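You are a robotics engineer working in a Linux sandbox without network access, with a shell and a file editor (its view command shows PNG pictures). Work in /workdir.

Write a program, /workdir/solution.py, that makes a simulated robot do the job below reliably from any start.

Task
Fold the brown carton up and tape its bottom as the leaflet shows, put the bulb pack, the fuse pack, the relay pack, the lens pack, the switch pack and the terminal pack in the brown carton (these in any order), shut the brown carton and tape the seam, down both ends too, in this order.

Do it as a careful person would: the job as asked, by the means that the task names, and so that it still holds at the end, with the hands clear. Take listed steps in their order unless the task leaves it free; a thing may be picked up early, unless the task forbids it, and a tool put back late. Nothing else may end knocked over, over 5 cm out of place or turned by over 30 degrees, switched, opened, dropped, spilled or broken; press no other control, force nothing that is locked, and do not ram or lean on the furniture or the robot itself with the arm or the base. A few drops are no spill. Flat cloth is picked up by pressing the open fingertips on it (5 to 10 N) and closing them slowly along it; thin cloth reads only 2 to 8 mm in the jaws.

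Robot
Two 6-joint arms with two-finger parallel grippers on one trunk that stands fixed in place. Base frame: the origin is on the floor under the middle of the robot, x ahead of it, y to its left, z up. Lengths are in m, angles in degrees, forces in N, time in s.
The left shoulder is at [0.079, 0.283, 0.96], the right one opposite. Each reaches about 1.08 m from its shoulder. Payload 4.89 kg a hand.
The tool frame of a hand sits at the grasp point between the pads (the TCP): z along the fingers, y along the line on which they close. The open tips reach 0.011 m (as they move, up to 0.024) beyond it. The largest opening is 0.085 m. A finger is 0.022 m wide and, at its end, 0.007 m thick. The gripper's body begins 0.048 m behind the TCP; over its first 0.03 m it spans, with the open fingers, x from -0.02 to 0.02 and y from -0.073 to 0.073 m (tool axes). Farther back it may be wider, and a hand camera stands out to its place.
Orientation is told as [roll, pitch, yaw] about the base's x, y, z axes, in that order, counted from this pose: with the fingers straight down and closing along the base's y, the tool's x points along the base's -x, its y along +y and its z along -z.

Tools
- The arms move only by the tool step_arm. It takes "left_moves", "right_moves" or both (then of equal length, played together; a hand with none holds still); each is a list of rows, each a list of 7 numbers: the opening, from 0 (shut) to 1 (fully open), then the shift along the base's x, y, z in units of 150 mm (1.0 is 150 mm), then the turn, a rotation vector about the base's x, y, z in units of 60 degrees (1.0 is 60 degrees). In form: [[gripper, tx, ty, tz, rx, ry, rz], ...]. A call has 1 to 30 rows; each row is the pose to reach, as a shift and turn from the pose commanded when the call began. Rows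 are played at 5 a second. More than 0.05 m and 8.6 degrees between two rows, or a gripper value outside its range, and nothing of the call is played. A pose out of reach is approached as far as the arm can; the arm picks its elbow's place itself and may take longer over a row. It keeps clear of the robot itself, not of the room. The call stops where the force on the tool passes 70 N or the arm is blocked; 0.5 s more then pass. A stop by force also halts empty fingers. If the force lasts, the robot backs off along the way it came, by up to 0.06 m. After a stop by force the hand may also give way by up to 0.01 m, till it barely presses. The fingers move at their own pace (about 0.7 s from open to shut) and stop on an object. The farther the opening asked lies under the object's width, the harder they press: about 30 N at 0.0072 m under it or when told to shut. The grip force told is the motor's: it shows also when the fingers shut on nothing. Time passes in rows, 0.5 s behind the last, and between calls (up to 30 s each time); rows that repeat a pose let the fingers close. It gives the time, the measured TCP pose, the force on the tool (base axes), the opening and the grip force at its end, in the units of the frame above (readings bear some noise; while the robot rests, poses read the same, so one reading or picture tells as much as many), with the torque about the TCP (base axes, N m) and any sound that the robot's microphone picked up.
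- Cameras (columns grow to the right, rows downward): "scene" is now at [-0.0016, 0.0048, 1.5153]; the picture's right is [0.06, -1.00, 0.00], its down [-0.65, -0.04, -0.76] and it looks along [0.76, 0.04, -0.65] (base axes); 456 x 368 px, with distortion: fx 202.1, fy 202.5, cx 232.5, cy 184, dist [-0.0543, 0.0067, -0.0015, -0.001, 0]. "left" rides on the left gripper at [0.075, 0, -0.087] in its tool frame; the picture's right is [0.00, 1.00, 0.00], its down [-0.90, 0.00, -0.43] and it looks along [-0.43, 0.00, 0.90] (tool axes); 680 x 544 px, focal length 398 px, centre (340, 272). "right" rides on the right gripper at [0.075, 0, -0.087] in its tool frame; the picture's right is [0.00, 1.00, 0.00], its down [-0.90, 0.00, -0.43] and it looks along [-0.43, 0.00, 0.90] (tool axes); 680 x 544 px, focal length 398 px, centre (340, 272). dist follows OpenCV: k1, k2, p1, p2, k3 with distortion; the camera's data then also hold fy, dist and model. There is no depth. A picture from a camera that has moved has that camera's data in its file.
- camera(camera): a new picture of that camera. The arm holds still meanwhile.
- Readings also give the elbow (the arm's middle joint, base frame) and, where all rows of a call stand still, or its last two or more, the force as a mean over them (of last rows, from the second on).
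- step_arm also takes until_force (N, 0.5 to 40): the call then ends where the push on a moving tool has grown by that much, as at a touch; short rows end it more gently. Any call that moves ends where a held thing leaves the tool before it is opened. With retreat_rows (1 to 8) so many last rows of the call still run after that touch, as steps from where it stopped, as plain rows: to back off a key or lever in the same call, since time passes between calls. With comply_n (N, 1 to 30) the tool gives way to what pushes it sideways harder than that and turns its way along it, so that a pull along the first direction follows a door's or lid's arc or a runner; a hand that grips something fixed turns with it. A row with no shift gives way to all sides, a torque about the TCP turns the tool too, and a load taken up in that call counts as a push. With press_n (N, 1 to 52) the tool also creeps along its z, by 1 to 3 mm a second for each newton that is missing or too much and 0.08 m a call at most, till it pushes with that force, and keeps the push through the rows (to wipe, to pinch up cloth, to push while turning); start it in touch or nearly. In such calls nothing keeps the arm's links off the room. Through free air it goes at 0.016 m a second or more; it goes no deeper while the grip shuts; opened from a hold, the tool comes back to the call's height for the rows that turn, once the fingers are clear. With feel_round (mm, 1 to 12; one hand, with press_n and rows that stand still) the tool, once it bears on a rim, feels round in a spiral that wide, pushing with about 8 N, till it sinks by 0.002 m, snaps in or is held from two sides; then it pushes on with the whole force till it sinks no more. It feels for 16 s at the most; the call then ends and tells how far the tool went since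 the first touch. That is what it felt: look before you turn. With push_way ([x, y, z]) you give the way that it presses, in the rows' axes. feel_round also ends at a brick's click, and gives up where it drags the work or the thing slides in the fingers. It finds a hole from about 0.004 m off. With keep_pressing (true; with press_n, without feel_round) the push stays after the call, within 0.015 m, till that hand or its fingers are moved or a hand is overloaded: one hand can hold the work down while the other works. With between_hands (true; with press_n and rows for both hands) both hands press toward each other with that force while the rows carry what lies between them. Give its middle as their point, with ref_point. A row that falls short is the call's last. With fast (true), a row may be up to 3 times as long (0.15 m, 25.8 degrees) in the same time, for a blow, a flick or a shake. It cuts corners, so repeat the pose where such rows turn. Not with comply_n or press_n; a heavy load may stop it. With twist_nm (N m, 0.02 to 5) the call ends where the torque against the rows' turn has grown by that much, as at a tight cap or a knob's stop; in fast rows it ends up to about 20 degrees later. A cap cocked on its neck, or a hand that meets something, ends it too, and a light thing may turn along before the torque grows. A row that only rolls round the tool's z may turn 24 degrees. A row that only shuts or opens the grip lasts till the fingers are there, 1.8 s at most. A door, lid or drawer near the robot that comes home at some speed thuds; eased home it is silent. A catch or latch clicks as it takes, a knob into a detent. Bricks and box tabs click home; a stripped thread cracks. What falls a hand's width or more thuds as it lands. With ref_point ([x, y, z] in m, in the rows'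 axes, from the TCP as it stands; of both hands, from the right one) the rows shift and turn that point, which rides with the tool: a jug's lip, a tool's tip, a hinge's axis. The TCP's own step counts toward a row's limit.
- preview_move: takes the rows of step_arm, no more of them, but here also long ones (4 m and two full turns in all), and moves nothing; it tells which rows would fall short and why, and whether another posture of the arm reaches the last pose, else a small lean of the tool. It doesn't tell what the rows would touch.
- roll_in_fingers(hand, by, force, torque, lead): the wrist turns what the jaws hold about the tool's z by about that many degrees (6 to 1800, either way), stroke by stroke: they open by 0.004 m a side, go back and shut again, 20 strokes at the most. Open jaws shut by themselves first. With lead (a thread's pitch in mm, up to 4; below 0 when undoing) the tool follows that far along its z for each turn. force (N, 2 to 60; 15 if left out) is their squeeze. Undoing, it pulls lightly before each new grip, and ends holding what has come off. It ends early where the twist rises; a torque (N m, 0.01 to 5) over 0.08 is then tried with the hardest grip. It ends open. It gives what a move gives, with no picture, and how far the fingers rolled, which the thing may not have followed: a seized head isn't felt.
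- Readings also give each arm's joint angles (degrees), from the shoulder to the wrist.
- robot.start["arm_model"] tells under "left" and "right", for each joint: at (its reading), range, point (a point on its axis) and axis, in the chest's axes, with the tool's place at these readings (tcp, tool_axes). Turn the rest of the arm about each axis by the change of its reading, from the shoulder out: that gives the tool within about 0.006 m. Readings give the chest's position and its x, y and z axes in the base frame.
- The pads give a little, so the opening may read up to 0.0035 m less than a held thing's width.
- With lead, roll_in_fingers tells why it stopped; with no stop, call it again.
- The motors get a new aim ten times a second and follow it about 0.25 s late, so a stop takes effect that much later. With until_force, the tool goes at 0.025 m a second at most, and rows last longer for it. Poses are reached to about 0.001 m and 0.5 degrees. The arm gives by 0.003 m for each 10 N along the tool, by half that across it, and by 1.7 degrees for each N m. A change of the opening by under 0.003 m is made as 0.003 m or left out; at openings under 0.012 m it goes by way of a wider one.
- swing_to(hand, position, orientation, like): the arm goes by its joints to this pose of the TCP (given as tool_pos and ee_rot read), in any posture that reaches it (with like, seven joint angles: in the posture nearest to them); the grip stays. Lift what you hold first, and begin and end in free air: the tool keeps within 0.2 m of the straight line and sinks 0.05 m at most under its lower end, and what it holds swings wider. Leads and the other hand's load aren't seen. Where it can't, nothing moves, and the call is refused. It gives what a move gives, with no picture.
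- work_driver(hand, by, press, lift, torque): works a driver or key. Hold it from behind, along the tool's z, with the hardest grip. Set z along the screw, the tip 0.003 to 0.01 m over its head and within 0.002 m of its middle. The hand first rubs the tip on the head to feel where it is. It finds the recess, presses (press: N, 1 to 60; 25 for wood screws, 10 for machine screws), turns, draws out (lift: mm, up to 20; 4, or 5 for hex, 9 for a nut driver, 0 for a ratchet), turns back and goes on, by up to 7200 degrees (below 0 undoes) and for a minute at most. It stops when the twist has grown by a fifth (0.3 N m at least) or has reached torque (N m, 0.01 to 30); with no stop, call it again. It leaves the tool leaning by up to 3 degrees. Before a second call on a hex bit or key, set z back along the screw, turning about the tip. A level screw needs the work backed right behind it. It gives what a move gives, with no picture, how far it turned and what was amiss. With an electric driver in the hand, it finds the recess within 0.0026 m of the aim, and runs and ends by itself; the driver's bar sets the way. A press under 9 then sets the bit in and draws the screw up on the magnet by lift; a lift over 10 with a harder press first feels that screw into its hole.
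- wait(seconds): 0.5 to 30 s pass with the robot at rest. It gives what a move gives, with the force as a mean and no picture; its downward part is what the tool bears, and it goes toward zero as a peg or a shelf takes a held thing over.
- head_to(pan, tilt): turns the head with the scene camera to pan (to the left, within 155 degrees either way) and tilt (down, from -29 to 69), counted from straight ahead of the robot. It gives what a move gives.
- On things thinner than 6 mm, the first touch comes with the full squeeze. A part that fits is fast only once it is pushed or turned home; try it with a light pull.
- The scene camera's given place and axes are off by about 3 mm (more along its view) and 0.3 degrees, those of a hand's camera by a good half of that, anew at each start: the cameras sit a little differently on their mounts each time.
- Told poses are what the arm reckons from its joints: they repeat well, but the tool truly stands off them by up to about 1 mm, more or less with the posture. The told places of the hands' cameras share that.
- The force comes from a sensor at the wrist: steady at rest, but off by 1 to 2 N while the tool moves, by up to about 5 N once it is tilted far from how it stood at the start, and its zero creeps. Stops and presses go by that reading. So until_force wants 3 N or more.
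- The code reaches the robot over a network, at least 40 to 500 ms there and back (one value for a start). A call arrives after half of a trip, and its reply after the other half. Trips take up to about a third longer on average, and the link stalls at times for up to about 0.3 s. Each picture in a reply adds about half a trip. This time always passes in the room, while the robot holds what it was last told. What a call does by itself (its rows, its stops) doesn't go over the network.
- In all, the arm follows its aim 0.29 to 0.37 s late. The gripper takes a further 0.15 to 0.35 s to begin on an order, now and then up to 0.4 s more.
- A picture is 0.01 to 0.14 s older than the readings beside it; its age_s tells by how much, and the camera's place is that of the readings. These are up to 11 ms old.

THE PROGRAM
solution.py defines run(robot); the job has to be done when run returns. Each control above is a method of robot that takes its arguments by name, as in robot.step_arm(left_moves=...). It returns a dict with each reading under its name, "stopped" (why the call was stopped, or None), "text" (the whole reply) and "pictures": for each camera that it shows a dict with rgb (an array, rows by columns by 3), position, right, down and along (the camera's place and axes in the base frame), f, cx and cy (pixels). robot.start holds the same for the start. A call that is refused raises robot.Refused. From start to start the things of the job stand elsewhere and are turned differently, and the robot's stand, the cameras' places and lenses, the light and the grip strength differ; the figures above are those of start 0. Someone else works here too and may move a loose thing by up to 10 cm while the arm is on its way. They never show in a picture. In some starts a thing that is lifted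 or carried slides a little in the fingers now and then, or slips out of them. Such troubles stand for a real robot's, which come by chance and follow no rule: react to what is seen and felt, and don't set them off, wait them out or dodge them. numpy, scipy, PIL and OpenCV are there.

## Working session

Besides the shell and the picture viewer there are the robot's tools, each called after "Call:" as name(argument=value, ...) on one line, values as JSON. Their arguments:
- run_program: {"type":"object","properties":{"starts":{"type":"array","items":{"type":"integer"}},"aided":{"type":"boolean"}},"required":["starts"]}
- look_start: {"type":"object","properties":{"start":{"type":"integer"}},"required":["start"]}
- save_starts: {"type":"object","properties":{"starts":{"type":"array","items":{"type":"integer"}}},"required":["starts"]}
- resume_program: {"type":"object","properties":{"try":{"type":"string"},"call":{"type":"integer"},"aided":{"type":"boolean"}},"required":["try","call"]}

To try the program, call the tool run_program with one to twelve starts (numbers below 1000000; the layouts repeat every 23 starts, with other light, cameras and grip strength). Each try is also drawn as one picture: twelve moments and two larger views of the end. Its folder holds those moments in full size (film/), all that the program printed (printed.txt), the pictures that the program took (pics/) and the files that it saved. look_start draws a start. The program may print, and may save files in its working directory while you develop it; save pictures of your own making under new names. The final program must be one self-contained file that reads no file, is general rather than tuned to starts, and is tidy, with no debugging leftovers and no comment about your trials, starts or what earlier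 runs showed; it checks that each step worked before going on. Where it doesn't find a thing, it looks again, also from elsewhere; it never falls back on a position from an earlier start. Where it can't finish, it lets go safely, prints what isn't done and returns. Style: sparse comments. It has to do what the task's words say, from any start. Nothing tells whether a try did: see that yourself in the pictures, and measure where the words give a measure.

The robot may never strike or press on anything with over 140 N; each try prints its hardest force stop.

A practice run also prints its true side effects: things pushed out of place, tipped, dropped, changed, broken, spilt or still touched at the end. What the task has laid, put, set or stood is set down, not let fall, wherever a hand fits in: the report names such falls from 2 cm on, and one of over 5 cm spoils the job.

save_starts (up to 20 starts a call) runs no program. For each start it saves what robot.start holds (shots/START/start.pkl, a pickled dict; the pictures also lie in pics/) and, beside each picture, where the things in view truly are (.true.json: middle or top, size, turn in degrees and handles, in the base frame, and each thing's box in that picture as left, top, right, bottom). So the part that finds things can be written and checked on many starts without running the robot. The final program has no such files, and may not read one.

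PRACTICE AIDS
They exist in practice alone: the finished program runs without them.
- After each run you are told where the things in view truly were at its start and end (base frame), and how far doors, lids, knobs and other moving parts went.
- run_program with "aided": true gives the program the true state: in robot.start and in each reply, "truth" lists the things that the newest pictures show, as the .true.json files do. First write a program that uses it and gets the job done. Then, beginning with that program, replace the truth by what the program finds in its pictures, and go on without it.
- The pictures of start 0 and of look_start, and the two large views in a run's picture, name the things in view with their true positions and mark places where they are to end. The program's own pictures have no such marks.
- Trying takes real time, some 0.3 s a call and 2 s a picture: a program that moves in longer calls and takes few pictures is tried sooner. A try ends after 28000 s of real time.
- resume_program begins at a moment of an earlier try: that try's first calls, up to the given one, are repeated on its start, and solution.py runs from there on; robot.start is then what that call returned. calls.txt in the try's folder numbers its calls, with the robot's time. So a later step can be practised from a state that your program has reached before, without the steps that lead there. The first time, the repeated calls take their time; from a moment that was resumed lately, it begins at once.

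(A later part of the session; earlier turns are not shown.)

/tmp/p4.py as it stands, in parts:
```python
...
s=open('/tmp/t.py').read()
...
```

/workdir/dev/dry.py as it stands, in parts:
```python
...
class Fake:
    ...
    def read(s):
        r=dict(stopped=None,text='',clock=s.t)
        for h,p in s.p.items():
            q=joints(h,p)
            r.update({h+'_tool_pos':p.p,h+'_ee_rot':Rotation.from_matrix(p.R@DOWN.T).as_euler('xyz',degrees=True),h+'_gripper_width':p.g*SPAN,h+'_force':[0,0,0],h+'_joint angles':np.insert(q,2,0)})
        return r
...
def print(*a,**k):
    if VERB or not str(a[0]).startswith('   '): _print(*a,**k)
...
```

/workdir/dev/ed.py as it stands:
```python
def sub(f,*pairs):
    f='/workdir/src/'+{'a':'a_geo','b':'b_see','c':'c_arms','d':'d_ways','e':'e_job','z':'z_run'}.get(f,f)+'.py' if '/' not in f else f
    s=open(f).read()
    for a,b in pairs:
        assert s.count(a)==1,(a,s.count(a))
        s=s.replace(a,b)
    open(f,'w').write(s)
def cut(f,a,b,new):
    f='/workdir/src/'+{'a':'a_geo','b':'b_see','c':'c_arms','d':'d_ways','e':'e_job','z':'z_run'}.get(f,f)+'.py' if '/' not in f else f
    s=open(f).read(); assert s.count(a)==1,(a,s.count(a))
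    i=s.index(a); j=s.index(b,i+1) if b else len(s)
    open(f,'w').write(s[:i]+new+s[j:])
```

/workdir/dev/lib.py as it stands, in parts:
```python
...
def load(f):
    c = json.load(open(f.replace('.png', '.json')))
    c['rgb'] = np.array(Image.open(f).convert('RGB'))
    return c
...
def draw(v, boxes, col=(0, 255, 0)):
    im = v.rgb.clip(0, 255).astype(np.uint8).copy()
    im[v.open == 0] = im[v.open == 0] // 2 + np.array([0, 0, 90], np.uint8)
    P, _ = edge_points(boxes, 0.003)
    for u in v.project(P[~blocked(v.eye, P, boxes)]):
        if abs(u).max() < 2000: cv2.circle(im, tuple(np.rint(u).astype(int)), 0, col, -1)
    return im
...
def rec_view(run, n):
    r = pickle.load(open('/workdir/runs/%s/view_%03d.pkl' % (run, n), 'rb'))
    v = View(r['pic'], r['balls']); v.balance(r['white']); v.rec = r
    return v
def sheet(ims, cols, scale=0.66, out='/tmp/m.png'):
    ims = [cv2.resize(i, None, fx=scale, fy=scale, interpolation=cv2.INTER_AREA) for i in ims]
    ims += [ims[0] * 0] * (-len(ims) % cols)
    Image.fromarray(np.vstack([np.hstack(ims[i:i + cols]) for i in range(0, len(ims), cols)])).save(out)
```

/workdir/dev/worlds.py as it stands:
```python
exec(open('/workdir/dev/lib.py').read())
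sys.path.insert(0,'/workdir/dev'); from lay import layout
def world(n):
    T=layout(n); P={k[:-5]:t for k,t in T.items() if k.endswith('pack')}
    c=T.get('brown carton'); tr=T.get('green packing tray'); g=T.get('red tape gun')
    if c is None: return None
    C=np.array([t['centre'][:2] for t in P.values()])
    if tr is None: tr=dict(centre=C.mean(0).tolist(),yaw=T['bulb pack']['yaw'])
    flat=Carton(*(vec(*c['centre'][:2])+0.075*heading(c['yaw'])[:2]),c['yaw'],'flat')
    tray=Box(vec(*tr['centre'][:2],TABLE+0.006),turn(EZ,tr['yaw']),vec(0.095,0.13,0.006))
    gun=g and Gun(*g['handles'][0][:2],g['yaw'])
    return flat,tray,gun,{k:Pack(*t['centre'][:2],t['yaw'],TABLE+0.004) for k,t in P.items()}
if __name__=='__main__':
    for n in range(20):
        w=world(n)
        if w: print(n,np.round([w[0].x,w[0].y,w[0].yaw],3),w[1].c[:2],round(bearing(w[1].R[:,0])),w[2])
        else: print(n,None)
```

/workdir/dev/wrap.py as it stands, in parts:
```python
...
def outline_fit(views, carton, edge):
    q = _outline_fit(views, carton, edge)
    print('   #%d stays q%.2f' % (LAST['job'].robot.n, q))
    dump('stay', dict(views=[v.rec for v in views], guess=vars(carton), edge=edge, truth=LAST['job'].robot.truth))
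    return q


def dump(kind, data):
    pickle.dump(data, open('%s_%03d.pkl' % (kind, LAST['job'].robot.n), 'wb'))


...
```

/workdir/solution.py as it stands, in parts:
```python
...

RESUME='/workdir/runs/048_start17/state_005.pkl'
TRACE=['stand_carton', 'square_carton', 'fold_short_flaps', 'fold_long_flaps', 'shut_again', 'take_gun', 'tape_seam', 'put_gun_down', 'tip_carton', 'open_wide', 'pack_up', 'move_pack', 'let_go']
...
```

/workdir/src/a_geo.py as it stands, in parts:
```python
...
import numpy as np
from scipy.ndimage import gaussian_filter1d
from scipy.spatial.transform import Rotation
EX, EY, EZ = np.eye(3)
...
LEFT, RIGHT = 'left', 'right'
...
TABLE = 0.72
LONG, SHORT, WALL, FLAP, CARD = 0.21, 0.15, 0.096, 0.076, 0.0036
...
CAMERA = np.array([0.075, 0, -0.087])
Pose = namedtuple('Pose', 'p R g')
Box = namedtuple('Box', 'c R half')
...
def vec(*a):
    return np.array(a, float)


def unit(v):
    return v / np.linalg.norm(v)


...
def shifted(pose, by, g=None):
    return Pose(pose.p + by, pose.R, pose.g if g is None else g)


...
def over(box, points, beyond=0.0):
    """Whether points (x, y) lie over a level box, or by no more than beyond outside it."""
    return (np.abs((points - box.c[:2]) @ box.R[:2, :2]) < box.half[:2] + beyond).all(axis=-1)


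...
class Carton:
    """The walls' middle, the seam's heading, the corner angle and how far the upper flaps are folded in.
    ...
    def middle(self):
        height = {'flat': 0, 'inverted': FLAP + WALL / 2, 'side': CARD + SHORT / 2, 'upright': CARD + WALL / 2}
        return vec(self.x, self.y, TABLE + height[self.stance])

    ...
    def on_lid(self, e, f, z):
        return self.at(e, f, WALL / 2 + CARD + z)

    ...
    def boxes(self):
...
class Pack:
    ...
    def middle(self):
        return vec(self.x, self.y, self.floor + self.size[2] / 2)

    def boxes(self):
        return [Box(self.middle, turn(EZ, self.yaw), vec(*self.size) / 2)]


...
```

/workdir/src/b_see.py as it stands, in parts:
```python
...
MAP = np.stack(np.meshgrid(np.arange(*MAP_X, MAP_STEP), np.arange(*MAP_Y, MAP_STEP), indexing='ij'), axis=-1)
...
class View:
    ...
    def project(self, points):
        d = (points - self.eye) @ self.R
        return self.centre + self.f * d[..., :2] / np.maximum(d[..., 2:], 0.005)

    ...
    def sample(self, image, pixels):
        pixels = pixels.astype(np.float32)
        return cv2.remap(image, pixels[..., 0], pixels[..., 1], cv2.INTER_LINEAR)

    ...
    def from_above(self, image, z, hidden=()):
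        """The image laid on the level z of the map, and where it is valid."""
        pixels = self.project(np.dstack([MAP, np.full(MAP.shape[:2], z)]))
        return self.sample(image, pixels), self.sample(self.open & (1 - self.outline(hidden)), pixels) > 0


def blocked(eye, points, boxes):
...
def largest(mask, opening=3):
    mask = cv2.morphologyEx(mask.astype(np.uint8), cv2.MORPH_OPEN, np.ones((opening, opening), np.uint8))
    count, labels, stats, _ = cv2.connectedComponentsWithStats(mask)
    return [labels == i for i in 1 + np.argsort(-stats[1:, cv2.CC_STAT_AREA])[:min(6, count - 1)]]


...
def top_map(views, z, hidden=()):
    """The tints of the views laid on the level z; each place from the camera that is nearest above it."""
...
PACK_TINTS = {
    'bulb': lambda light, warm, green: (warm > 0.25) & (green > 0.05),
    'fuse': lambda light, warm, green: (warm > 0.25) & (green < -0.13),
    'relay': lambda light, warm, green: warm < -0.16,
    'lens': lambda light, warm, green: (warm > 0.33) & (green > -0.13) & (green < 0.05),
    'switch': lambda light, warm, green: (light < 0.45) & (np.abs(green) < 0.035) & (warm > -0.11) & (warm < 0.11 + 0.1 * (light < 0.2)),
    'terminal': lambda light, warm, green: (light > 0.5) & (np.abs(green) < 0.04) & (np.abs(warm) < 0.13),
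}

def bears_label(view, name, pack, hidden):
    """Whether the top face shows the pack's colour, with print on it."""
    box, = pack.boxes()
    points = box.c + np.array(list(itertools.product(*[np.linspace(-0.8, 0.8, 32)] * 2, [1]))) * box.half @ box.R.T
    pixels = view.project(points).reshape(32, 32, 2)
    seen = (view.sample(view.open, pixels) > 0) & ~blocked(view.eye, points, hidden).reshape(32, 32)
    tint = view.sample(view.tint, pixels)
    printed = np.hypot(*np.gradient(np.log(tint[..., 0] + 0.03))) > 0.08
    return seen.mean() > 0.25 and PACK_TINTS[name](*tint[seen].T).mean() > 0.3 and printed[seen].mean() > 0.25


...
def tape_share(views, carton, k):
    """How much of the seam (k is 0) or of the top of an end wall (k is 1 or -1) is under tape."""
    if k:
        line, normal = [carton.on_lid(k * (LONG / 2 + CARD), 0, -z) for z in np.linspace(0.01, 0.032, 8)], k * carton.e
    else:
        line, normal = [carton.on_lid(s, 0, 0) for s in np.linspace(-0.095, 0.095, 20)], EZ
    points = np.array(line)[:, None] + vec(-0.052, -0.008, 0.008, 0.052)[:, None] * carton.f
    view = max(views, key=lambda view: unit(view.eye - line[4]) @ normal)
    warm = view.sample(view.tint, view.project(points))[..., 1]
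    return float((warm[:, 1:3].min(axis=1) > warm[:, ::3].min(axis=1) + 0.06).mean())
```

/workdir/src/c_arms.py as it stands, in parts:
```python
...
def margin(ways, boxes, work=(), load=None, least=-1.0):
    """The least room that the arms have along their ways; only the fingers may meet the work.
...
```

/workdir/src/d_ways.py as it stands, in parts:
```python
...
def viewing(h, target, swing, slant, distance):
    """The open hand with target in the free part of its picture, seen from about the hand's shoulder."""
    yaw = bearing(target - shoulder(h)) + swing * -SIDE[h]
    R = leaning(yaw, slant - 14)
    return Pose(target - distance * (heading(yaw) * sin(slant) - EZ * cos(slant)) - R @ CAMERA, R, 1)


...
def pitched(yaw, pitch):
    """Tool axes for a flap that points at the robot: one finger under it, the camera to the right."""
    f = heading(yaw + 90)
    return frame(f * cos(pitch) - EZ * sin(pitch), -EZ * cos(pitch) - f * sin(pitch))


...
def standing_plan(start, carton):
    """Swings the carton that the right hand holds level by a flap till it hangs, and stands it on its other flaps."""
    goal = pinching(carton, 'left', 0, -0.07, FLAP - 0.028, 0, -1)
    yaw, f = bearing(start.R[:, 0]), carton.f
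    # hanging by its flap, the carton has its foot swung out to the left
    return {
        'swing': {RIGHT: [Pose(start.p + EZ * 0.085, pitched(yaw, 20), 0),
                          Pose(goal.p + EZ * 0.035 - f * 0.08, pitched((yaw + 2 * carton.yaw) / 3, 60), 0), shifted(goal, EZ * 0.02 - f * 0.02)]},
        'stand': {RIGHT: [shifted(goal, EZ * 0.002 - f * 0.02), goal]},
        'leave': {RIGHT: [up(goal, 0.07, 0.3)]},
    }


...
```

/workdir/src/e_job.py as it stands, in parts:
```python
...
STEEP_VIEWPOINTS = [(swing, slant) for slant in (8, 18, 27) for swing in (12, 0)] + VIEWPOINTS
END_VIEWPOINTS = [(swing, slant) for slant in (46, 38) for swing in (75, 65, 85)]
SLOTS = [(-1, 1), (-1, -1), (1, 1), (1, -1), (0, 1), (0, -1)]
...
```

```bash
cd /workdir && python3 - <<'E'
exec(open('/workdir/dev/ed.py').read())
sub('d',("""    # hanging by its flap, the carton has its foot swung out to the left
    return {
        'swing': {RIGHT: [Pose(start.p + EZ * 0.085, pitched(yaw, 20), 0),
                          Pose(goal.p + EZ * 0.035 - f * 0.08, pitched((yaw + 2 * carton.yaw) / 3, 60), 0), shifted(goal, EZ * 0.02 - f * 0.02)]},
""","""    # the carton's foot drags till it hangs, and is then swung out to the left
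    return {
        'swing': {RIGHT: [Pose(start.p + EZ * 0.085, pitched(yaw, 20), 0), Pose(vec(*start.p[:2], goal.p[2] + 0.06), pitched(yaw, 55), 0),
                          Pose(goal.p + EZ * 0.06 - f * 0.06, pitched(carton.yaw, 75), 0), shifted(goal, EZ * 0.02 - f * 0.02)]},
"""))
E
dev/build && time python3 dev/dry.py stand_carton; grep -n 'tape\|^!!\|^==' runs/048_start6/log.txt | tail -42 | cut -c1-120
```

```text
2018 lines
0 ok stan(0.09 -0.13 -48) t71 calls 20 cpu 0
1 ok stan(0.09 -0.17 -48) t71 calls 20 cpu 0
2 ok stan(0.07 -0.24 -42) t87 calls 26 cpu 2
5 ok stan(0.09 -0.17 -48) t69 calls 19 cpu 0
6 ok stan(0.07 -0.23 -48) t87 calls 25 cpu 2
7 ok stan(0.09 -0.13 -48) t72 calls 21 cpu 0
8 ok stan(0.09 -0.15 -48) t70 calls 19 cpu 0
9 ok stan(0.09 -0.13 -48) t71 calls 21 cpu 0
10 ok stan(0.09 -0.13 -48) t72 calls 20 cpu 0
11 ok stan(0.09 -0.18 -48) t68 calls 19 cpu 0
12 ok stan(0.09 -0.13 -48) t69 calls 19 cpu 0
13 ok stan(0.09 -0.13 -48) t67 calls 19 cpu 0
14 ok stan(0.09 -0.13 -48) t70 calls 21 cpu 0
15 ok stan(0.09 -0.15 -48) t68 calls 19 cpu 0
16 ok stan(0.09 -0.20 -48) t89 calls 26 cpu 0
17 ok stan(0.09 -0.17 -48) t72 calls 21 cpu 1
19 ok stan(0.09 -0.16 -48) t71 calls 20 cpu 0
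39:== #169 t431 put_gun_down inv(0.7573 -0.2424 -45.1 c90 n90 f90 r90 l90) 00:29
41:   tape [1.0, 1.0, 1.0]
42:== #179 t453 tip_carton inv(0.7563 -0.2366 -42.1 c90 n90 f90 r90 l90) 00:30
46:== #208 t517 tip_carton sid(0.7744 -0.2786 -88.0 c90 n0 f0 r0 l0) 00:31
49:== #236 t582 open_wide upr(0.7775 -0.2830 -89.1 c90 n0 f0 r0 l0) 00:32
57:== #264 t657 pack_up upr(0.7785 -0.2928 -42.9 c90 n0 f0 r-35 l-34) 00:34
64:== #268 t670 move_pack upr(0.7785 -0.2928 -42.9 c90 n0 f0 r-35 l-34) 00:34
71:== #289 t730 move_pack upr(0.7785 -0.2928 -42.9 c90 n0 f0 r-35 l-34) 00:35
79:== #311 t785 move_pack upr(0.7785 -0.2928 -42.9 c90 n0 f0 r-35 l-34) 00:36
86:== #332 t842 move_pack upr(0.7785 -0.2928 -42.9 c90 n0 f0 r-35 l-34) 00:37
93:== #352 t895 move_pack upr(0.7785 -0.2928 -42.9 c90 n0 f0 r-35 l-34) 00:38
101:== #374 t949 move_pack upr(0.7785 -0.2928 -42.9 c90 n0 f0 r-35 l-34) 00:39
108:== #395 t1005 move_pack upr(0.7785 -0.2928 -42.9 c90 n0 f0 r-35 l-34) 00:40
116:== #415 t1052 move_pack upr(0.7785 -0.2928 -42.9 c90 n0 f0 r-35 l-34) 00:41
125:== #448 t1147 fold_short_flaps upr(0.7781 -0.2921 -43.2 c90 n0 f0 r-35 l-34) 00:42
130:== #475 t1227 fold_long_flaps upr(0.7761 -0.2905 -43.8 c90 n56 f61 r-35 l-34) 00:44
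137:== #502 t1291 take_gun upr(0.7791 -0.2868 -40.5 c90 n90 f90 r90 l90) 00:45
141:== #520 t1340 tape_seam upr(0.7791 -0.2868 -40.5 c90 n90 f90 r90 l90) 00:47
153:== #556 t1428 put_gun_down upr(0.7791 -0.2868 -40.5 c90 n90 f90 r90 l90) 00:50
155:   tape [1.0, 1.0, 0.375]
156:!! #565 Failed('the tape does not lie along the seam and down both ends') ['seal:1673', 'check_tape:1680']
157:== #565 t1449 let_go upr(0.7800 -0.2798 -38.9 c90 n90 f90 r90 l90) 00:51
159:== #571 t1461 shut_again upr(0.7794 -0.2783 -38.7 c90 n90 f90 r52 l52) 00:51
165:== #590 t1496 take_gun upr(0.7800 -0.2778 -38.6 c90 n90 f90 r90 l90) 00:52
169:== #608 t1545 tape_seam upr(0.7800 -0.2778 -38.6 c90 n90 f90 r90 l90) 00:53
182:== #646 t1637 put_gun_down upr(0.7800 -0.2778 -38.6 c90 n90 f90 r90 l90) 00:56
184:   tape [1.0, 1.0, 0.5]
185:!! #655 Failed('the tape does not lie along the seam and down both ends') ['seal:1673', 'check_tape:1680']
186:== #655 t1657 let_go upr(0.7813 -0.2691 -37.0 c90 n90 f90 r90 l90) 00:57
188:== #661 t1669 shut_again upr(0.7801 -0.2682 -37.0 c90 n90 f90 r52 l52) 00:57
194:== #680 t1704 take_gun upr(0.7807 -0.2677 -36.9 c90 n90 f90 r90 l90) 00:58
198:== #698 t1752 tape_seam upr(0.7807 -0.2677 -36.9 c90 n90 f90 r90 l90) 00:59
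211:== #736 t1843 put_gun_down upr(0.7807 -0.2677 -36.9 c90 n90 f90 r90 l90) 01:03
213:   tape [1.0, 1.0, 0.375]
214:!! #745 Failed('the tape does not lie along the seam and down both ends') ['seal:1673', 'check_tape:1680']
215:== #745 t1863 let_go upr(0.7817 -0.2586 -35.0 c90 n90 f90 r90 l90) 01:03
217:== #751 t1874 shut_again upr(0.7809 -0.2583 -35.5 c90 n90 f90 r52 l52) 01:03
223:== #770 t1911 take_gun upr(0.7825 -0.2571 -35.3 c90 n90 f90 r90 l90) 01:04
227:== #788 t1959 tape_seam upr(0.7825 -0.2571 -35.3 c90 n90 f90 r90 l90) 01:06
240:== #826 t2050 put_gun_down upr(0.7825 -0.2571 -35.3 c90 n90 f90 r90 l90) 01:09
242:   tape [1.0, 1.0, 0.875]
243:== #838 t2083 end upr(0.7813 -0.2493 -33.0 c90 n90 f90 r90 l90) 01:09
real	0m10.615s
user	0m10.640s
sys	0m0.066s
```

```bash
cd /workdir && python3 - <<'E'
exec(open('dev/lib.py').read())
run='048_start6'; ims=[]
for n in (565,655,745):
    F=pickle.load(open('runs/%s/fit_%03d.pkl'%(run,n),'rb')); c=Carton(**F['out'])
    vs=[rec_view(run,k) for k in F['views']]
    for v,k in zip(vs,(-1,1)):
        im=v.rgb.clip(0,255).astype(np.uint8).copy()
        line=[c.on_lid(k * (LONG / 2 + CARD), 0, -z) for z in np.linspace(0.01, 0.032, 8)]
        P=np.array(line)[:, None] + vec(-0.052, -0.008, 0.008, 0.052)[:, None] * c.f
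        px=v.project(P)
        for u in px.reshape(-1,2): cv2.circle(im,tuple(np.rint(u).astype(int)),0,(0,255,0),-1)
        m=np.rint(px.reshape(-1,2).mean(0)).astype(int); x0=int(np.clip(m[0]-150,0,380)); y0=int(np.clip(m[1]-110,0,324))
        ims.append(im[y0:y0+220,x0:x0+300])
        if k==1: print(np.round(v.sample(v.tint,px)[...,1].T,2), np.round(v.sample(v.tint,px)[...,0].mean(0),2))
sheet(ims[::2]+ims[1::2],3,1.35)
E
```

```text
[[0.2  0.19 0.2  0.2  0.19 0.19 0.2  0.19]
 [0.36 0.33 0.28 0.24 0.23 0.23 0.24 0.24]
 [0.33 0.34 0.3  0.27 0.25 0.23 0.23 0.23]
 [0.19 0.18 0.18 0.19 0.19 0.2  0.19 0.18]] [0.56 0.61 0.62 0.58]
[[0.18 0.18 0.19 0.18 0.18 0.18 0.17 0.18]
 [0.34 0.29 0.25 0.23 0.22 0.22 0.22 0.23]
 [0.32 0.33 0.3  0.26 0.25 0.23 0.23 0.22]
 [0.17 0.18 0.18 0.17 0.16 0.16 0.17 0.18]] [0.62 0.66 0.66 0.63]
[[0.2  0.19 0.19 0.19 0.19 0.18 0.18 0.18]
 [0.35 0.33 0.28 0.22 0.21 0.22 0.21 0.21]
 [0.32 0.34 0.33 0.29 0.25 0.23 0.22 0.21]
 [0.17 0.17 0.17 0.17 0.17 0.16 0.17 0.17]] [0.56 0.61 0.63 0.58]
```

View /tmp/m.png

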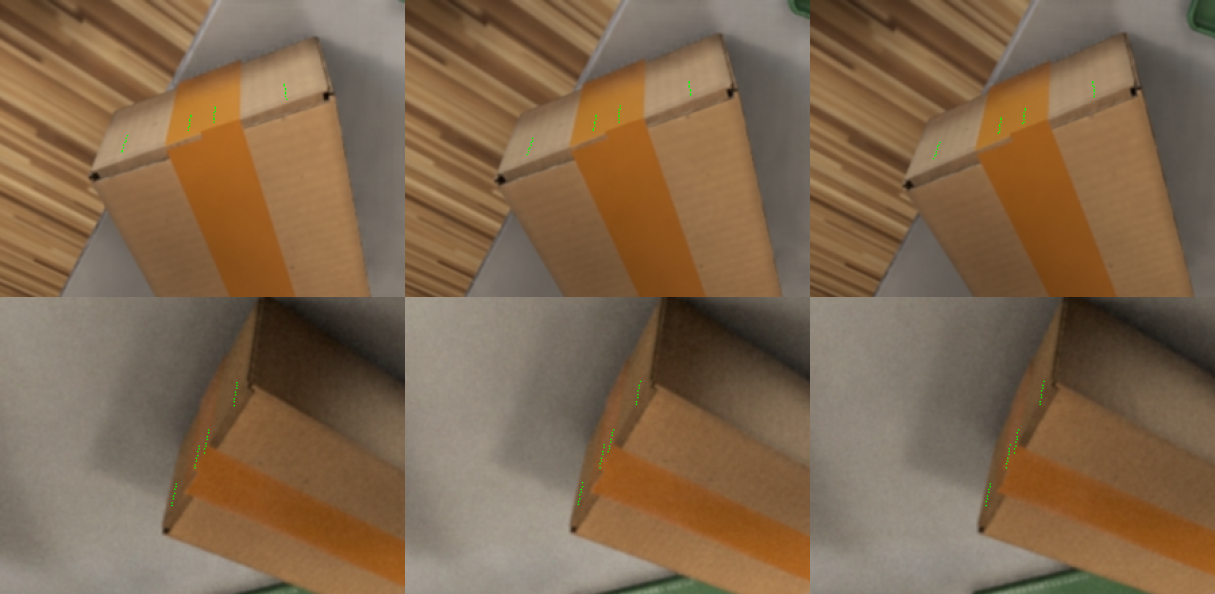

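```bash
cd /workdir && cat > /tmp/g.py <<'E'
exec(open('/workdir/dev/lib.py').read())
for st in ('inverted','upright'):
  for x,y,yaw in ((.78,-.28,-39),(.78,-.2,-45),(.775,-.14,-44),(.69,-.14,-45),(.69,-.25,-40)):
    c=Carton(x,y,yaw,st,90,90,90,90,90); res=[]
    wall=c.on_lid(LONG/2,0,-0.02)
    for dist in (.42,.34):
      r=[]
      for sw in range(60,131,10):
        for sl in (38,46,54,62):
            p=viewing(RIGHT,c.middle+EZ*.02,sw,sl,dist)
            m=margin({RIGHT:[p]},c.boxes()+[Box(vec(1,-.4,TABLE),np.eye(3),vec(.5,1,.06))])
            eye=p.p+p.R@CAMERA
            if m>0.012: r.append((round(math.degrees(math.asin(unit(eye-wall)@c.e))),sw,sl,round(m,3)))
      res.append(sorted(r)[-3:])
    print(st[:3],x,y,yaw,*res)
E
python3 /tmp/g.py
```

```text
inv 0.78 -0.28 -39 [(18, 80, 54, 0.066), (20, 90, 46, 0.016), (21, 80, 62, 0.061)] [(22, 90, 54, 0.053), (23, 100, 46, 0.021), (27, 90, 62, 0.041)]
inv 0.78 -0.2 -45 [(23, 70, 62, np.float64(0.089)), (27, 80, 54, 0.051), (32, 80, 62, 0.047)] [(29, 80, 62, 0.089), (31, 90, 54, 0.037), (38, 90, 62, 0.025)]
inv 0.775 -0.14 -44 [(26, 70, 62, np.float64(0.088)), (30, 80, 54, 0.04), (35, 80, 62, 0.036)] [(32, 80, 62, 0.077), (33, 90, 54, 0.025), (41, 90, 62, 0.013)]
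inv 0.69 -0.14 -45 [(39, 80, 62, 0.092), (39, 90, 54, 0.038), (47, 90, 62, 0.025)] [(40, 100, 54, 0.039), (44, 90, 62, 0.076), (50, 100, 62, 0.02)]
inv 0.69 -0.25 -40 [(29, 100, 46, 0.031), (30, 90, 54, 0.066), (35, 90, 62, 0.052)] [(33, 100, 54, 0.069), (39, 110, 54, 0.025), (41, 100, 62, 0.05)]
upr 0.78 -0.28 -39 [(21, 80, 62, 0.088), (26, 90, 54, 0.034), (31, 90, 62, 0.017)] [(23, 100, 46, 0.049), (27, 90, 62, 0.064), (30, 100, 54, 0.028)]
upr 0.78 -0.2 -45 [(27, 90, 46, 0.033), (32, 80, 62, 0.073), (34, 90, 54, 0.019)] [(29, 80, 62, np.float64(0.092)), (31, 90, 54, 0.063), (38, 90, 62, 0.048)]
upr 0.775 -0.14 -44 [(29, 90, 46, 0.021), (30, 80, 54, 0.07), (35, 80, 62, 0.062)] [(32, 80, 62, np.float64(0.091)), (33, 90, 54, 0.05), (41, 90, 62, 0.035)]
upr 0.69 -0.14 -45 [(39, 90, 54, 0.069), (43, 100, 54, 0.013), (47, 90, 62, 0.052)] [(42, 110, 54, 0.019), (44, 90, 62, np.float64(0.089)), (50, 100, 62, 0.043)]
upr 0.69 -0.25 -40 [(35, 90, 62, np.float64(0.075)), (36, 100, 54, 0.042), (44, 100, 62, 0.018)] [(39, 110, 54, 0.052), (41, 100, 62, np.float64(0.069)), (48, 110, 62, 0.022)]
```

```bash
cd /workdir && python3 - <<'E'
exec(open('/workdir/dev/ed.py').read())
sub('e',("END_VIEWPOINTS = [(swing, slant) for slant in (46, 38) for swing in (75, 65, 85)]","END_VIEWPOINTS = [(swing, slant) for swing in (90, 80, 70) for slant in (60, 52)]"))
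sub('b',("warm[:, ::3].min(axis=1) + 0.06)","warm[:, ::3].min(axis=1) + 0.04)"))
exec(open('dev/lib.py').read())
run='048_start17'; ims=[]
for n in (456,460,464,482):
    v=rec_view(run,n); t=v.rec['truth']['terminal pack']; p=Pack(*t['centre'][:2],t['yaw'],t['centre'][2]-.018)
    im=draw(v,p.boxes()); m=np.rint(v.project(p.middle)).astype(int); x0=int(np.clip(m[0]-150,0,380)); y0=int(np.clip(m[1]-110,0,324))
    ims.append(im[y0:y0+220,x0:x0+300])
    box,=p.boxes()
    points = box.c + np.array(list(itertools.product(*[np.linspace(-0.8, 0.8, 32)] * 2, [1]))) * box.half @ box.R.T
    tint=v.sample(v.tint,v.project(points).reshape(32,32,2)); print(n,np.percentile(tint.reshape(-1,3),[25,50,75],axis=0).round(2).T.tolist(), (np.hypot(*np.gradient(np.log(tint[..., 0] + 0.03))) > 0.08).mean())
sheet(ims,4,1.05)
E
```

```text
456 [[0.27, 0.37, 0.42], [0.1, 0.12, 0.14], [-0.0, 0.0, 0.0]] 0.607421875
460 [[0.26, 0.37, 0.43], [0.1, 0.11, 0.14], [-0.0, 0.0, 0.01]] 0.62109375
464 [[0.27, 0.37, 0.42], [0.11, 0.12, 0.14], [0.0, 0.0, 0.01]] 0.603515625
482 [[0.26, 0.37, 0.42], [0.1, 0.12, 0.15], [0.0, 0.0, 0.01]] 0.6220703125
```

View /tmp/m.png

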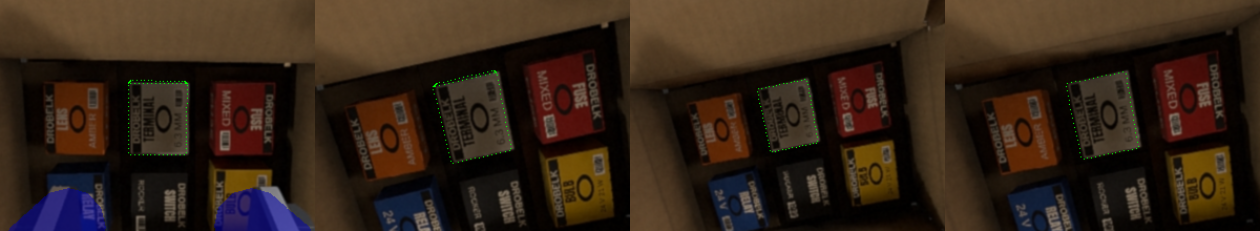

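```bash
cd /workdir && cat > /tmp/g.py <<'E'
exec(open('/workdir/dev/lib.py').read())
import re,os
D={}
for d in sorted(glob.glob('/workdir/runs/04[3458]*')):
    run=d.split('/')[-1]
    states=sorted(glob.glob(d+'/state_*.pkl'))
    for f in sorted(glob.glob(d+'/view_*.pkl')):
        n=int(f[-7:-4]); st=[s for s in states if int(s[-7:-4])<=n]
        if not st: continue
        S=pickle.load(open(st[-1],'rb'))
        if not S['carton'] or not (S['packs'] or S['packed']): continue
        c=Carton(**S['carton'][2])
        if c.near>20 or c.left>0: continue
        if not re.search(r'#%d (seek|bulb|fuse|relay|lens|switch|terminal)'%n,open(d+'/log.txt').read()) and open(d+'/log.txt').read().find('#%d stays'%n)>=0: continue
        v=rec_view(run,n)
        for name in PACK_TINTS:
            t=v.rec['truth'].get(name+' pack')
            if not t or t['centre'][2]>.76: continue
            p=Pack(*t['centre'][:2],t['yaw'],t['centre'][2]-.018); box,=p.boxes()
            points = box.c + np.array(list(itertools.product(*[np.linspace(-0.8, 0.8, 32)] * 2, [1]))) * box.half @ box.R.T
            px=v.project(points).reshape(32,32,2)
            seen=(v.sample(v.open,px)>0)&~blocked(v.eye,points,c.boxes()).reshape(32,32)
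            if seen.mean()<.8 or math.dist(v.eye,p.middle)>.4: continue
            tint=v.sample(v.tint,px)[seen]
            D.setdefault((name,bool(over(c.inside,p.middle[:2]))),[]).append((run,n,tint))
pickle.dump(D,open('/workdir/dev/labels.pkl','wb'))
for k in sorted(D):
    M=np.array([np.median(t,axis=0) for *_,t in D[k]]); sh=np.array([PACK_TINTS[k[0]](*t.T).mean() for *_,t in D[k]])
    print(k,len(M),'light',np.percentile(M[:,0],[0,5,50,95,100]).round(2),'warm',np.percentile(M[:,1],[0,5,50,95,100]).round(2),'share',np.percentile(sh,[0,5,50]).round(2))
E
python3 /tmp/g.py
```

```text
('bulb', False) 74 light [0.68 0.7  0.93 1.07 1.13] warm [0.33 0.35 0.41 0.45 0.46] share [0.64 0.71 0.79]
('bulb', True) 77 light [0.3  0.31 0.49 0.71 1.  ] warm [0.13 0.4  0.45 0.49 0.5 ] share [0.22 0.6  0.71]
('fuse', False) 65 light [0.44 0.52 0.61 0.68 0.72] warm [0.29 0.32 0.38 0.44 0.48] share [0.46 0.53 0.58]
('fuse', True) 81 light [0.17 0.2  0.32 0.44 0.51] warm [0.37 0.42 0.48 0.53 0.59] share [0.55 0.58 0.64]
('lens', False) 75 light [0.63 0.71 0.83 0.94 0.98] warm [0.36 0.37 0.4  0.45 0.49] share [0.54 0.57 0.6 ]
('lens', True) 82 light [0.31 0.35 0.46 0.63 0.79] warm [0.15 0.41 0.47 0.51 0.52] share [0.13 0.61 0.65]
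('relay', False) 89 light [0.49 0.56 0.63 0.73 0.75] warm [-0.36 -0.33 -0.27 -0.23 -0.2 ] share [0.55 0.57 0.62]
('relay', True) 77 light [0.22 0.24 0.33 0.54 0.65] warm [-0.34 -0.31 -0.26 -0.2   0.13] share [0.09 0.55 0.6 ]
('switch', False) 76 light [0.25 0.26 0.33 0.42 0.46] warm [-0.    0.01  0.02  0.04  0.04] share [0.43 0.58 0.65]
('switch', True) 77 light [0.08 0.09 0.16 0.28 0.37] warm [0.05 0.06 0.09 0.16 0.18] share [0.43 0.57 0.69]
('terminal', False) 68 light [0.96 1.01 1.24 1.47 1.57] warm [-0.01  0.01  0.03  0.04  0.05] share [0.76 0.79 0.89]
('terminal', True) 84 light [0.23 0.25 0.56 0.84 1.03] warm [0.04 0.04 0.07 0.12 0.13] share [0.01 0.04 0.6 ]
```

```bash
cd /workdir && cat > /tmp/g.py <<'E'
exec(open('/workdir/dev/lib.py').read())
D=pickle.load(open('/workdir/dev/labels.pkl','rb'))
T={'switch':lambda l,w,g:(l<0.5)&(np.abs(g)<0.035)&(w>-0.11)&(w<0.21),'terminal':lambda l,w,g:(l>0.7)&(np.abs(g)<0.04)&(w>-0.11)&(w<0.17)}
for name,f in T.items():
  for k in sorted(D):
    sh=np.array([f(t[:,0]/np.percentile(t[:,0],97),t[:,1],t[:,2]).mean() for *_,t in D[k]])
    print(name,k,np.percentile(sh,[0,5,50,95,100]).round(2), [D[k][i][:2] for i in np.where((sh<.42) if k[0]==name else (sh>.35))[0]][:5])
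E
python3 /tmp/g.py
```

```text
switch ('bulb', False) [0.   0.   0.05 0.1  0.13] []
switch ('bulb', True) [0.   0.01 0.03 0.07 0.08] []
switch ('fuse', False) [0.01 0.02 0.05 0.09 0.12] []
switch ('fuse', True) [0.   0.01 0.04 0.07 0.09] []
switch ('lens', False) [0.01 0.02 0.06 0.11 0.14] []
switch ('lens', True) [0.   0.01 0.04 0.07 0.1 ] []
switch ('relay', False) [0.01 0.03 0.09 0.14 0.16] []
switch ('relay', True) [0.01 0.04 0.08 0.13 0.19] []
switch ('switch', False) [0.62 0.66 0.73 0.81 0.83] []
switch ('switch', True) [0.36 0.55 0.68 0.78 0.81] [('048_start14', 431), ('048_start14', 442)]
switch ('terminal', False) [0.05 0.09 0.22 0.29 0.31] []
switch ('terminal', True) [0.11 0.14 0.27 0.73 0.8 ] [('044_start10', 270), ('044_start10', 289), ('044_start10', 309), ('044_start10', 329), ('044_start10', 352)]
terminal ('bulb', False) [0.05 0.06 0.09 0.12 0.12] []
terminal ('bulb', True) [0.03 0.05 0.08 0.11 0.63] [('048_start0', 472)]
terminal ('fuse', False) [0.09 0.1  0.13 0.16 0.17] []
terminal ('fuse', True) [0.06 0.07 0.1  0.14 0.15] []
terminal ('lens', False) [0.07 0.11 0.15 0.19 0.21] []
terminal ('lens', True) [0.07 0.08 0.1  0.14 0.67] [('044_start2', 434), ('048_start6', 466)]
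terminal ('relay', False) [0.11 0.13 0.17 0.22 0.25] []
terminal ('relay', True) [0.09 0.11 0.16 0.21 0.62] [('044_start2', 434), ('048_start6', 466)]
terminal ('switch', False) [0.1  0.12 0.16 0.21 0.23] []
terminal ('switch', True) [0.12 0.12 0.16 0.2  0.22] []
terminal ('terminal', False) [0.52 0.55 0.63 0.69 0.73] []
terminal ('terminal', True) [0.11 0.16 0.44 0.63 0.68] [('044_start10', 270), ('044_start10', 289), ('044_start10', 309), ('044_start10', 329), ('044_start10', 352)]
```

```bash
cd /workdir && cat > /tmp/g.py <<'E'
exec(open('/workdir/dev/lib.py').read())
D=pickle.load(open('/workdir/dev/labels.pkl','rb'))
L=[(r,n,t) for r,n,t in D['terminal',True] if ((t[:,0]/np.percentile(t[:,0],97))>.7).mean()<.4]
print(len(L),sorted({r for r,n,t in L}))
ims=[]
for r,n,t in L[::max(1,len(L)//8)][:8]:
    v=rec_view(r,n); T=v.rec['truth']['terminal pack']; p=Pack(*T['centre'][:2],T['yaw'],T['centre'][2]-.018)
    im=draw(v,p.boxes()); m=np.rint(v.project(p.middle)).astype(int); x0=int(np.clip(m[0]-100,0,480)); y0=int(np.clip(m[1]-80,0,384))
    ims.append(im[y0:y0+160,x0:x0+200]); print(r,n,np.percentile(t[:,0],[10,30,50,70,90,97]).round(2),np.percentile(t[:,1],[30,50,70]).round(2))
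sheet(ims,4,1.5)
E
python3 /tmp/g.py
```

```text
35 ['044_start10', '044_start4', '044_start7', '044_start8', '044_start9', '048_start0', '048_start1', '048_start11', '048_start13', '048_start5']
044_start10 270 [0.3  0.44 0.6  0.78 0.91 1.06] [0.06 0.08 0.1 ]
044_start10 352 [0.28 0.4  0.55 0.75 0.91 1.02] [0.06 0.08 0.11]
044_start4 398 [0.22 0.23 0.24 0.42 0.87 1.09] [0.03 0.04 0.06]
044_start4 480 [0.2  0.22 0.23 0.4  0.82 1.  ] [0.04 0.04 0.06]
044_start7 356 [0.31 0.45 0.57 0.72 0.85 0.98] [0.07 0.08 0.09]
044_start9 472 [0.25 0.44 0.55 0.63 0.81 0.84] [0.06 0.07 0.08]
048_start1 359 [0.25 0.38 0.49 0.7  0.88 0.9 ] [0.06 0.07 0.1 ]
048_start13 338 [0.17 0.41 0.51 0.74 1.12 1.14] [0.05 0.07 0.08]
```

View /tmp/m.png

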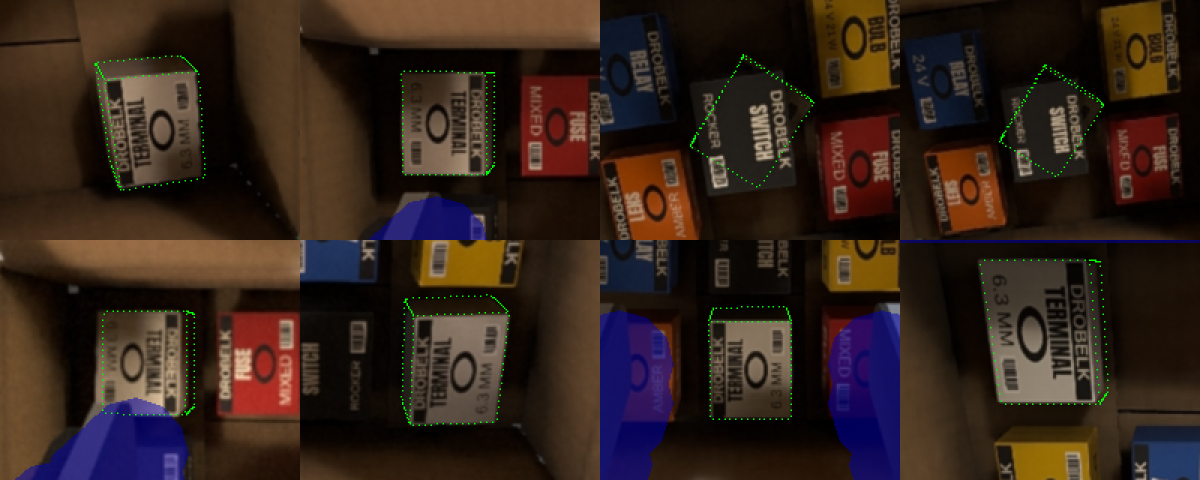

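```bash
cd /workdir && cat > /tmp/g.py <<'E'
exec(open('/workdir/dev/lib.py').read())
from scipy.ndimage import median_filter
D=pickle.load(open('/workdir/dev/labels.pkl','rb'))
for k in sorted(D):
  if k[0] in('switch','terminal'):
    L=[(r,n,t.reshape(32,32,3)) for r,n,t in D[k] if len(t)==1024 and r!='044_start4']
    for w in (9,13):
      s=[]
      for r,n,t in L:
        l=np.log(t[...,0]+.03); s.append((l-median_filter(l,w)).mean())
      print(k,w,len(s),np.percentile(s,[0,5,50,95,100]).round(3))
    l,w,g=np.moveaxis(np.array([t for *_,t in L]),-1,0)
    print(np.percentile(((l>.27)&(abs(g)<.04)&(w>-.13)&(w<.17)).mean(axis=(1,2)),[0,5,50]))
E
python3 /tmp/g.py
```

```text
('switch', False) 9 66 [0.037 0.044 0.073 0.114 0.122]
('switch', False) 13 66 [0.07  0.091 0.121 0.166 0.175]
[0.3223 0.4138 1.    ]
('switch', True) 9 70 [0.022 0.026 0.053 0.081 0.109]
('switch', True) 13 70 [0.05  0.062 0.102 0.126 0.162]
[0.1719 0.2355 0.3555]
('terminal', False) 9 57 [-0.162 -0.151 -0.106 -0.064 -0.047]
('terminal', False) 13 57 [-0.183 -0.172 -0.122 -0.074 -0.051]
[0.8984 0.9227 1.    ]
('terminal', True) 9 67 [-0.141 -0.124 -0.092 -0.055 -0.034]
('terminal', True) 13 67 [-0.156 -0.135 -0.1   -0.061 -0.04 ]
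[0.7256 0.7356 0.8896]
```

```bash
cd /workdir && python3 - <<'E'
exec(open('/workdir/dev/ed.py').read())
sub('a',("import gaussian_filter1d","import gaussian_filter1d, median_filter"))
sub('b',("(light > 0.5) & (np.abs(green) < 0.04) & (np.abs(warm) < 0.13),\n}","(light > 0.25) & (np.abs(green) < 0.04) & (warm > -0.13) & (warm < 0.17),\n}\nLIGHTER_PRINT = {'switch': 1, 'terminal': -1}"),
("""    printed = np.hypot(*np.gradient(np.log(tint[..., 0] + 0.03))) > 0.08
    return seen.mean() > 0.25 and PACK_TINTS[name](*tint[seen].T).mean() > 0.3 and printed[seen].mean() > 0.25
""","""    light = np.log(tint[..., 0] + 0.03)
    printed = np.hypot(*np.gradient(light)) > 0.08
    return (seen.mean() > 0.25 and PACK_TINTS[name](*tint[seen].T).mean() > 0.3 and printed[seen].mean() > 0.25
            and (light - median_filter(light, 13))[seen].mean() * LIGHTER_PRINT.get(name, 0) >= 0)
"""))
E
ls dev; sed -n '/tape_seam/,$p' runs/048_start12/log.txt | cut -c1-140 | head -14; ls runs/048_start12/view_1* | tr '\n' ' ' | sed 's#runs/048_start12/##g'
```

```text
base.py
build
dbg.py
dry.py
e1.py
e10.py
e11.py
e12.py
e13.py
e14.py
e15.py
e16.py
e17.py
e18.py
e19.py
e2.py
e20.py
e21.py
e22.py
e23.py
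e24.py
e25.py
e26.py
e27.py
e28.py
e29.py
e3.py
e30.py
e31.py
e32.py
e33.py
e4.py
e5.py
e6.py
e7.py
e8.py
e9.py
ed.py
gun.py
kin.py
labels.pkl
lay.py
lib.py
mk
mont.py
odd.py
open1.py
ortho.py
sv.py
trace.txt
worlds.pkl
worlds.py
wrap.py
== #100 t274 tape_seam inv(0.6786 -0.1294 -47.2 c90 n90 f90 r90 l90) 00:25
   #101 heard: thud | stopped in row 5 (right hand): the held thing left the tool; the commanded pose is now the measured one
!! #101 Slipped('a thing has slipped out of the right hand') ['seal:1671', 'tape_seam:1644', 'do:840', 'play:823', 'check_loads:1580', 'chec
== #101 t277 let_go inv(0.6786 -0.1294 -47.2 c90 n90 f90 r90 l90) 00:25
   #108 see inv(0.6657 -0.1218 -45.8 c90 n90 f90 r52 l52) q0.87 err e-2.4 f-2.2 yaw0.2 bbf=53 btf=1 fbf=52 lbf=88 ltf=-1 lw=89 rbf=88
== #108 t295 shut_again inv(0.6657 -0.1218 -45.8 c90 n90 f90 r52 l52) 00:26
   #113 stays q0.74
   bear 0.0120 21.9
   #123 see inv(0.6669 -0.1218 -46.9 c90 n90 f90 r90 l90) q0.85 err e-2.0 f1.1 yaw-0.9 bbf=90 fbf=90 lbf=90 ltf=-1 lw=88 rbf=90
== #123 t327 take_gun inv(0.6669 -0.1218 -46.9 c90 n90 f90 r90 l90) 00:26
   gun None 0.15739042433437495
   gun None 0.14956823577697193
   gun None 0.15054506793991826
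   gun None 0.1544573716758971
view_100.pkl view_107.pkl view_108.pkl view_112.pkl view_113.pkl view_123.pkl view_127.pkl view_130.pkl view_133.pkl view_136.pkl view_143.pkl view_144.pkl view_148.pkl view_149.pkl view_159.pkl view_163.pkl view_166.pkl view_169.pkl view_172.pkl view_179.pkl view_180.pkl view_184.pkl view_185.pkl view_195.pkl view_199.pkl 
```

```bash
cd /workdir && cat dev/e32.py; for r in runs/046* runs/047*; do echo $r $(ls $r/view_* | tail -8 | sed 's/.*view_//; s/.pkl//' | tr '\n' ' '); done
```

```text
def script(job):
    job.fold_up(); job.fold_short_flaps(); job.fold_long_flaps()
    seed = int(abs(job.carton.y) * 1e5) % 3
    for i in range(3):
        k = ((10, 16, 21), (13, 19, 22), (15, 20, 23))[seed][i]
        try:
            while not job.take_gun(): job.put_gun_down()
            way = job.low_way(job.aim[RIGHT])
            job.move(RIGHT, *way[:k], way[k]._replace(g=0.8), way[k + 1]._replace(g=0.8), step=0.03)
            job.grip(right=0.8); job.wait(); job.check_loads()
        except Slipped:
            p = job.pose(RIGHT)
            _print('drop', k, np.round(p.p, 2), end=' ')
        try:
            job.see_gun()
        finally:
            _print(fmt(job.gun), '#%d' % job.robot.n)
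    job.put_gun_back()
runs/046_start0 079 098 102 106 114 117 120 123
runs/046_start1 108 111 124 127 135 138 141 144
runs/046_start11 064 071 072 076 077 096 100 103
runs/046_start12 051 057 058 062 063 082 086 090
runs/046_start2 071 075 076 095 099 102 110 113
runs/046_start3 066 073 074 078 079 098 102 105
runs/046_start5 064 083 087 090 099 102 105 108
runs/046_start8 064 083 087 091 099 102 105 108
runs/047_start0 106 114 117 120 129 132 135 138
runs/047_start11 063 082 086 089 097 100 103 106
runs/047_start2 076 095 099 102 110 113 116 119
runs/047_start5 112 115 118 121 129 132 135 138
```

```bash
cd /workdir && python3 - <<'E'
exec(open('dev/lib.py').read())
ims=[]
for run,n in (('048_start12',130),('046_start0',117),('046_start1',138),('046_start2',113),('046_start5',102),('046_start8',102),('047_start0',132),('047_start11',100),('047_start2',113),('047_start5',132),('046_start3',105),('046_start11',103)):
    v=rec_view(run,n); im=v.rgb.clip(0,255).astype(np.uint8).copy()
    T=[t for k,t in v.rec['truth'].items() if 'gun' in k or 'disp' in k]
    cv2.putText(im,run,(10,30),0,1,(255,255,0),2); ims.append(im)
    print(run,[(t['name'],t['centre'],t.get('yaw')) for t in T])
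sheet(ims,4,.47)
E
```

```text
048_start12 []
046_start0 []
046_start1 []
046_start2 []
046_start5 []
046_start8 []
047_start0 []
047_start11 []
047_start2 []
047_start5 []
046_start3 [('red tape gun', [0.794, -0.526, 0.749], -13.0)]
046_start11 [('red tape gun', [0.773, -0.542, 0.749], 7.0)]
```

View /tmp/m.png

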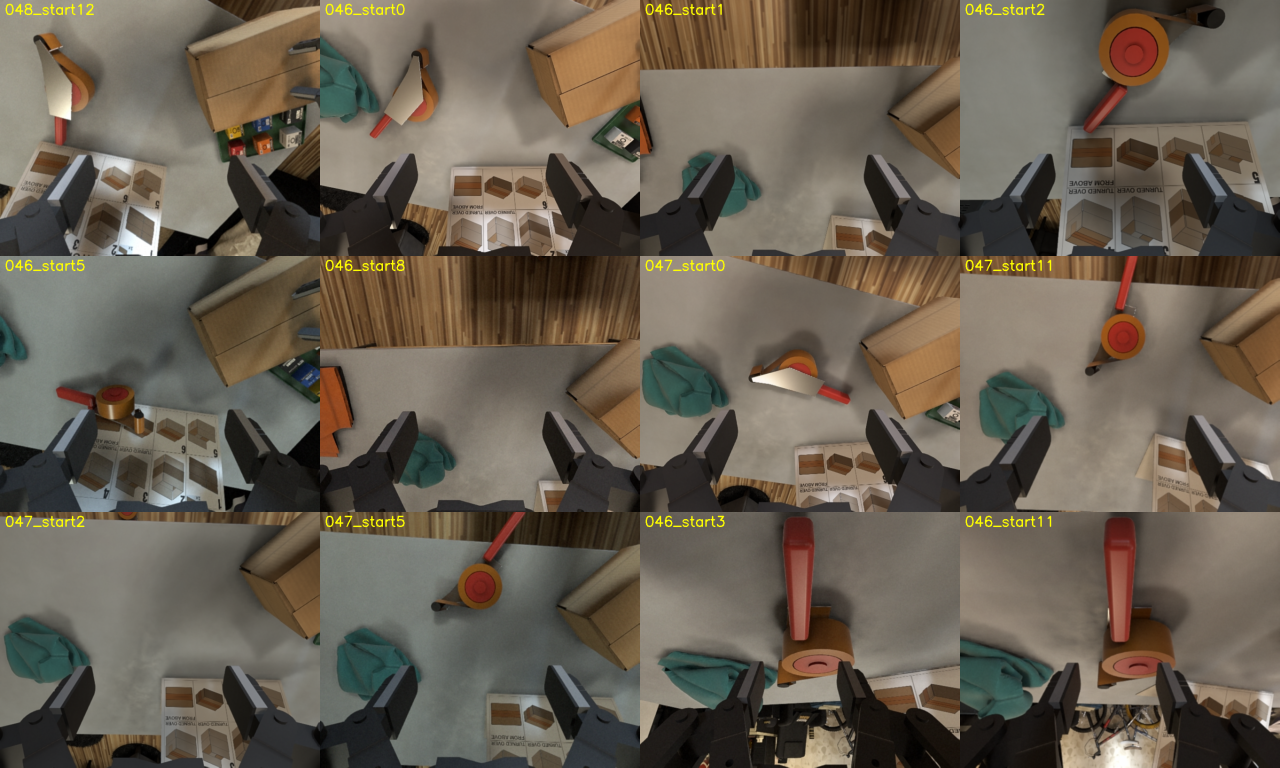

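```bash
cd /workdir && sed -n '/^!!/,$p' runs/048_start5/log.txt | cut -c1-130 | head -5; grep -n -B4 '^!!' runs/048_start5/log.txt | head -8 | cut -c1-130; cat > /tmp/g.py <<'E'
exec(open('/workdir/dev/lib.py').read())
ims=[]
for run,ns in (('048_start12',(127,133)),('047_start0',(129,135)),('046_start0',(114,120))):
    for n in ns[:1]:
        v=rec_view(run,n)
        rgb,valid=v.from_above(v.rgb,TABLE+.056)
        light,warm,green=top_map([v],TABLE+.056)
        red=largest((warm>.12)&(green<-.075)&(MAP[...,0]>.6))[0]
        i,j=np.argwhere(red).mean(0).astype(int)
        P=np.stack(np.meshgrid(np.arange(-.2,.2,.001)+MAP[i,j,0],np.arange(-.2,.2,.001)+MAP[i,j,1],indexing='ij'),-1)
        im=v.sample(v.rgb,v.project(np.dstack([P,np.full(P.shape[:2],TABLE+.056)]))).clip(0,255).astype(np.uint8)
        im[::50,:,1]=200; im[:,::50,1]=200
        ims.append(im[::-1,::-1].copy()); print(run,MAP[i,j],v.eye)
sheet(ims,3,1.05)
E
python3 /tmp/g.py
```

```text
!! #491 Failed('there is no room for the arms') ['seal:1672', 'put_gun_back:1616', 'take_gun:1545', 'choose:753']
== #491 t1302 let_go upr(0.6904 -0.1924 -44.9 c90 n90 f90 r90 l90) 00:49
   #499 see upr(0.6913 -0.1827 -42.3 c90 n90 f90 r52 l52) q0.69 err e0.0 f1.2 yaw0.7 btf=90 ftf=90 lbf=90 ltf=90 lw=89 rtf=90
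== #499 t1325 shut_again upr(0.6913 -0.1827 -42.3 c90 n90 f90 r52 l52) 00:50
   #504 stays q0.46
132-   sunk -6.57637561364616 [-1.8  1.  18.4]
133-   #488 stopped in row 12 (right hand): the held thing left the tool; the commanded pose is now the measured one
134-== #488 t1294 take_gun upr(0.6904 -0.1924 -44.9 c90 n90 f90 r90 l90) 00:49
135-   gun (0.8264 -0.2746 -129.0) 0.4445553291626306
136:!! #491 Failed('there is no room for the arms') ['seal:1672', 'put_gun_back:1616', 'take_gun:1545', 'choose:753']
--
145-   #516 see upr(0.6900 -0.1816 -42.1 c90 n90 f90 r90 l90) q0.79 err e1.4 f0.6 yaw0.9 btf=90 fbf=90 ftf=90 lbf=90 ltf=90 lw=89 
146-   #516 see upr(0.6894 -0.1811 -42.3 c90 n90 f90 r90 l90) q0.79 err e0.7 f0.6 yaw0.7 btf=90 fbf=90 ftf=90 lbf=90 ltf=90 lw=89 
048_start12 [ 1.012 -0.47 ] [ 0.7544 -0.2869  1.1058]
047_start0 [ 0.942 -0.296] [ 0.7859 -0.4154  1.1049]
046_start0 [ 1.102 -0.556] [ 0.8213 -0.3618  1.0911]
```

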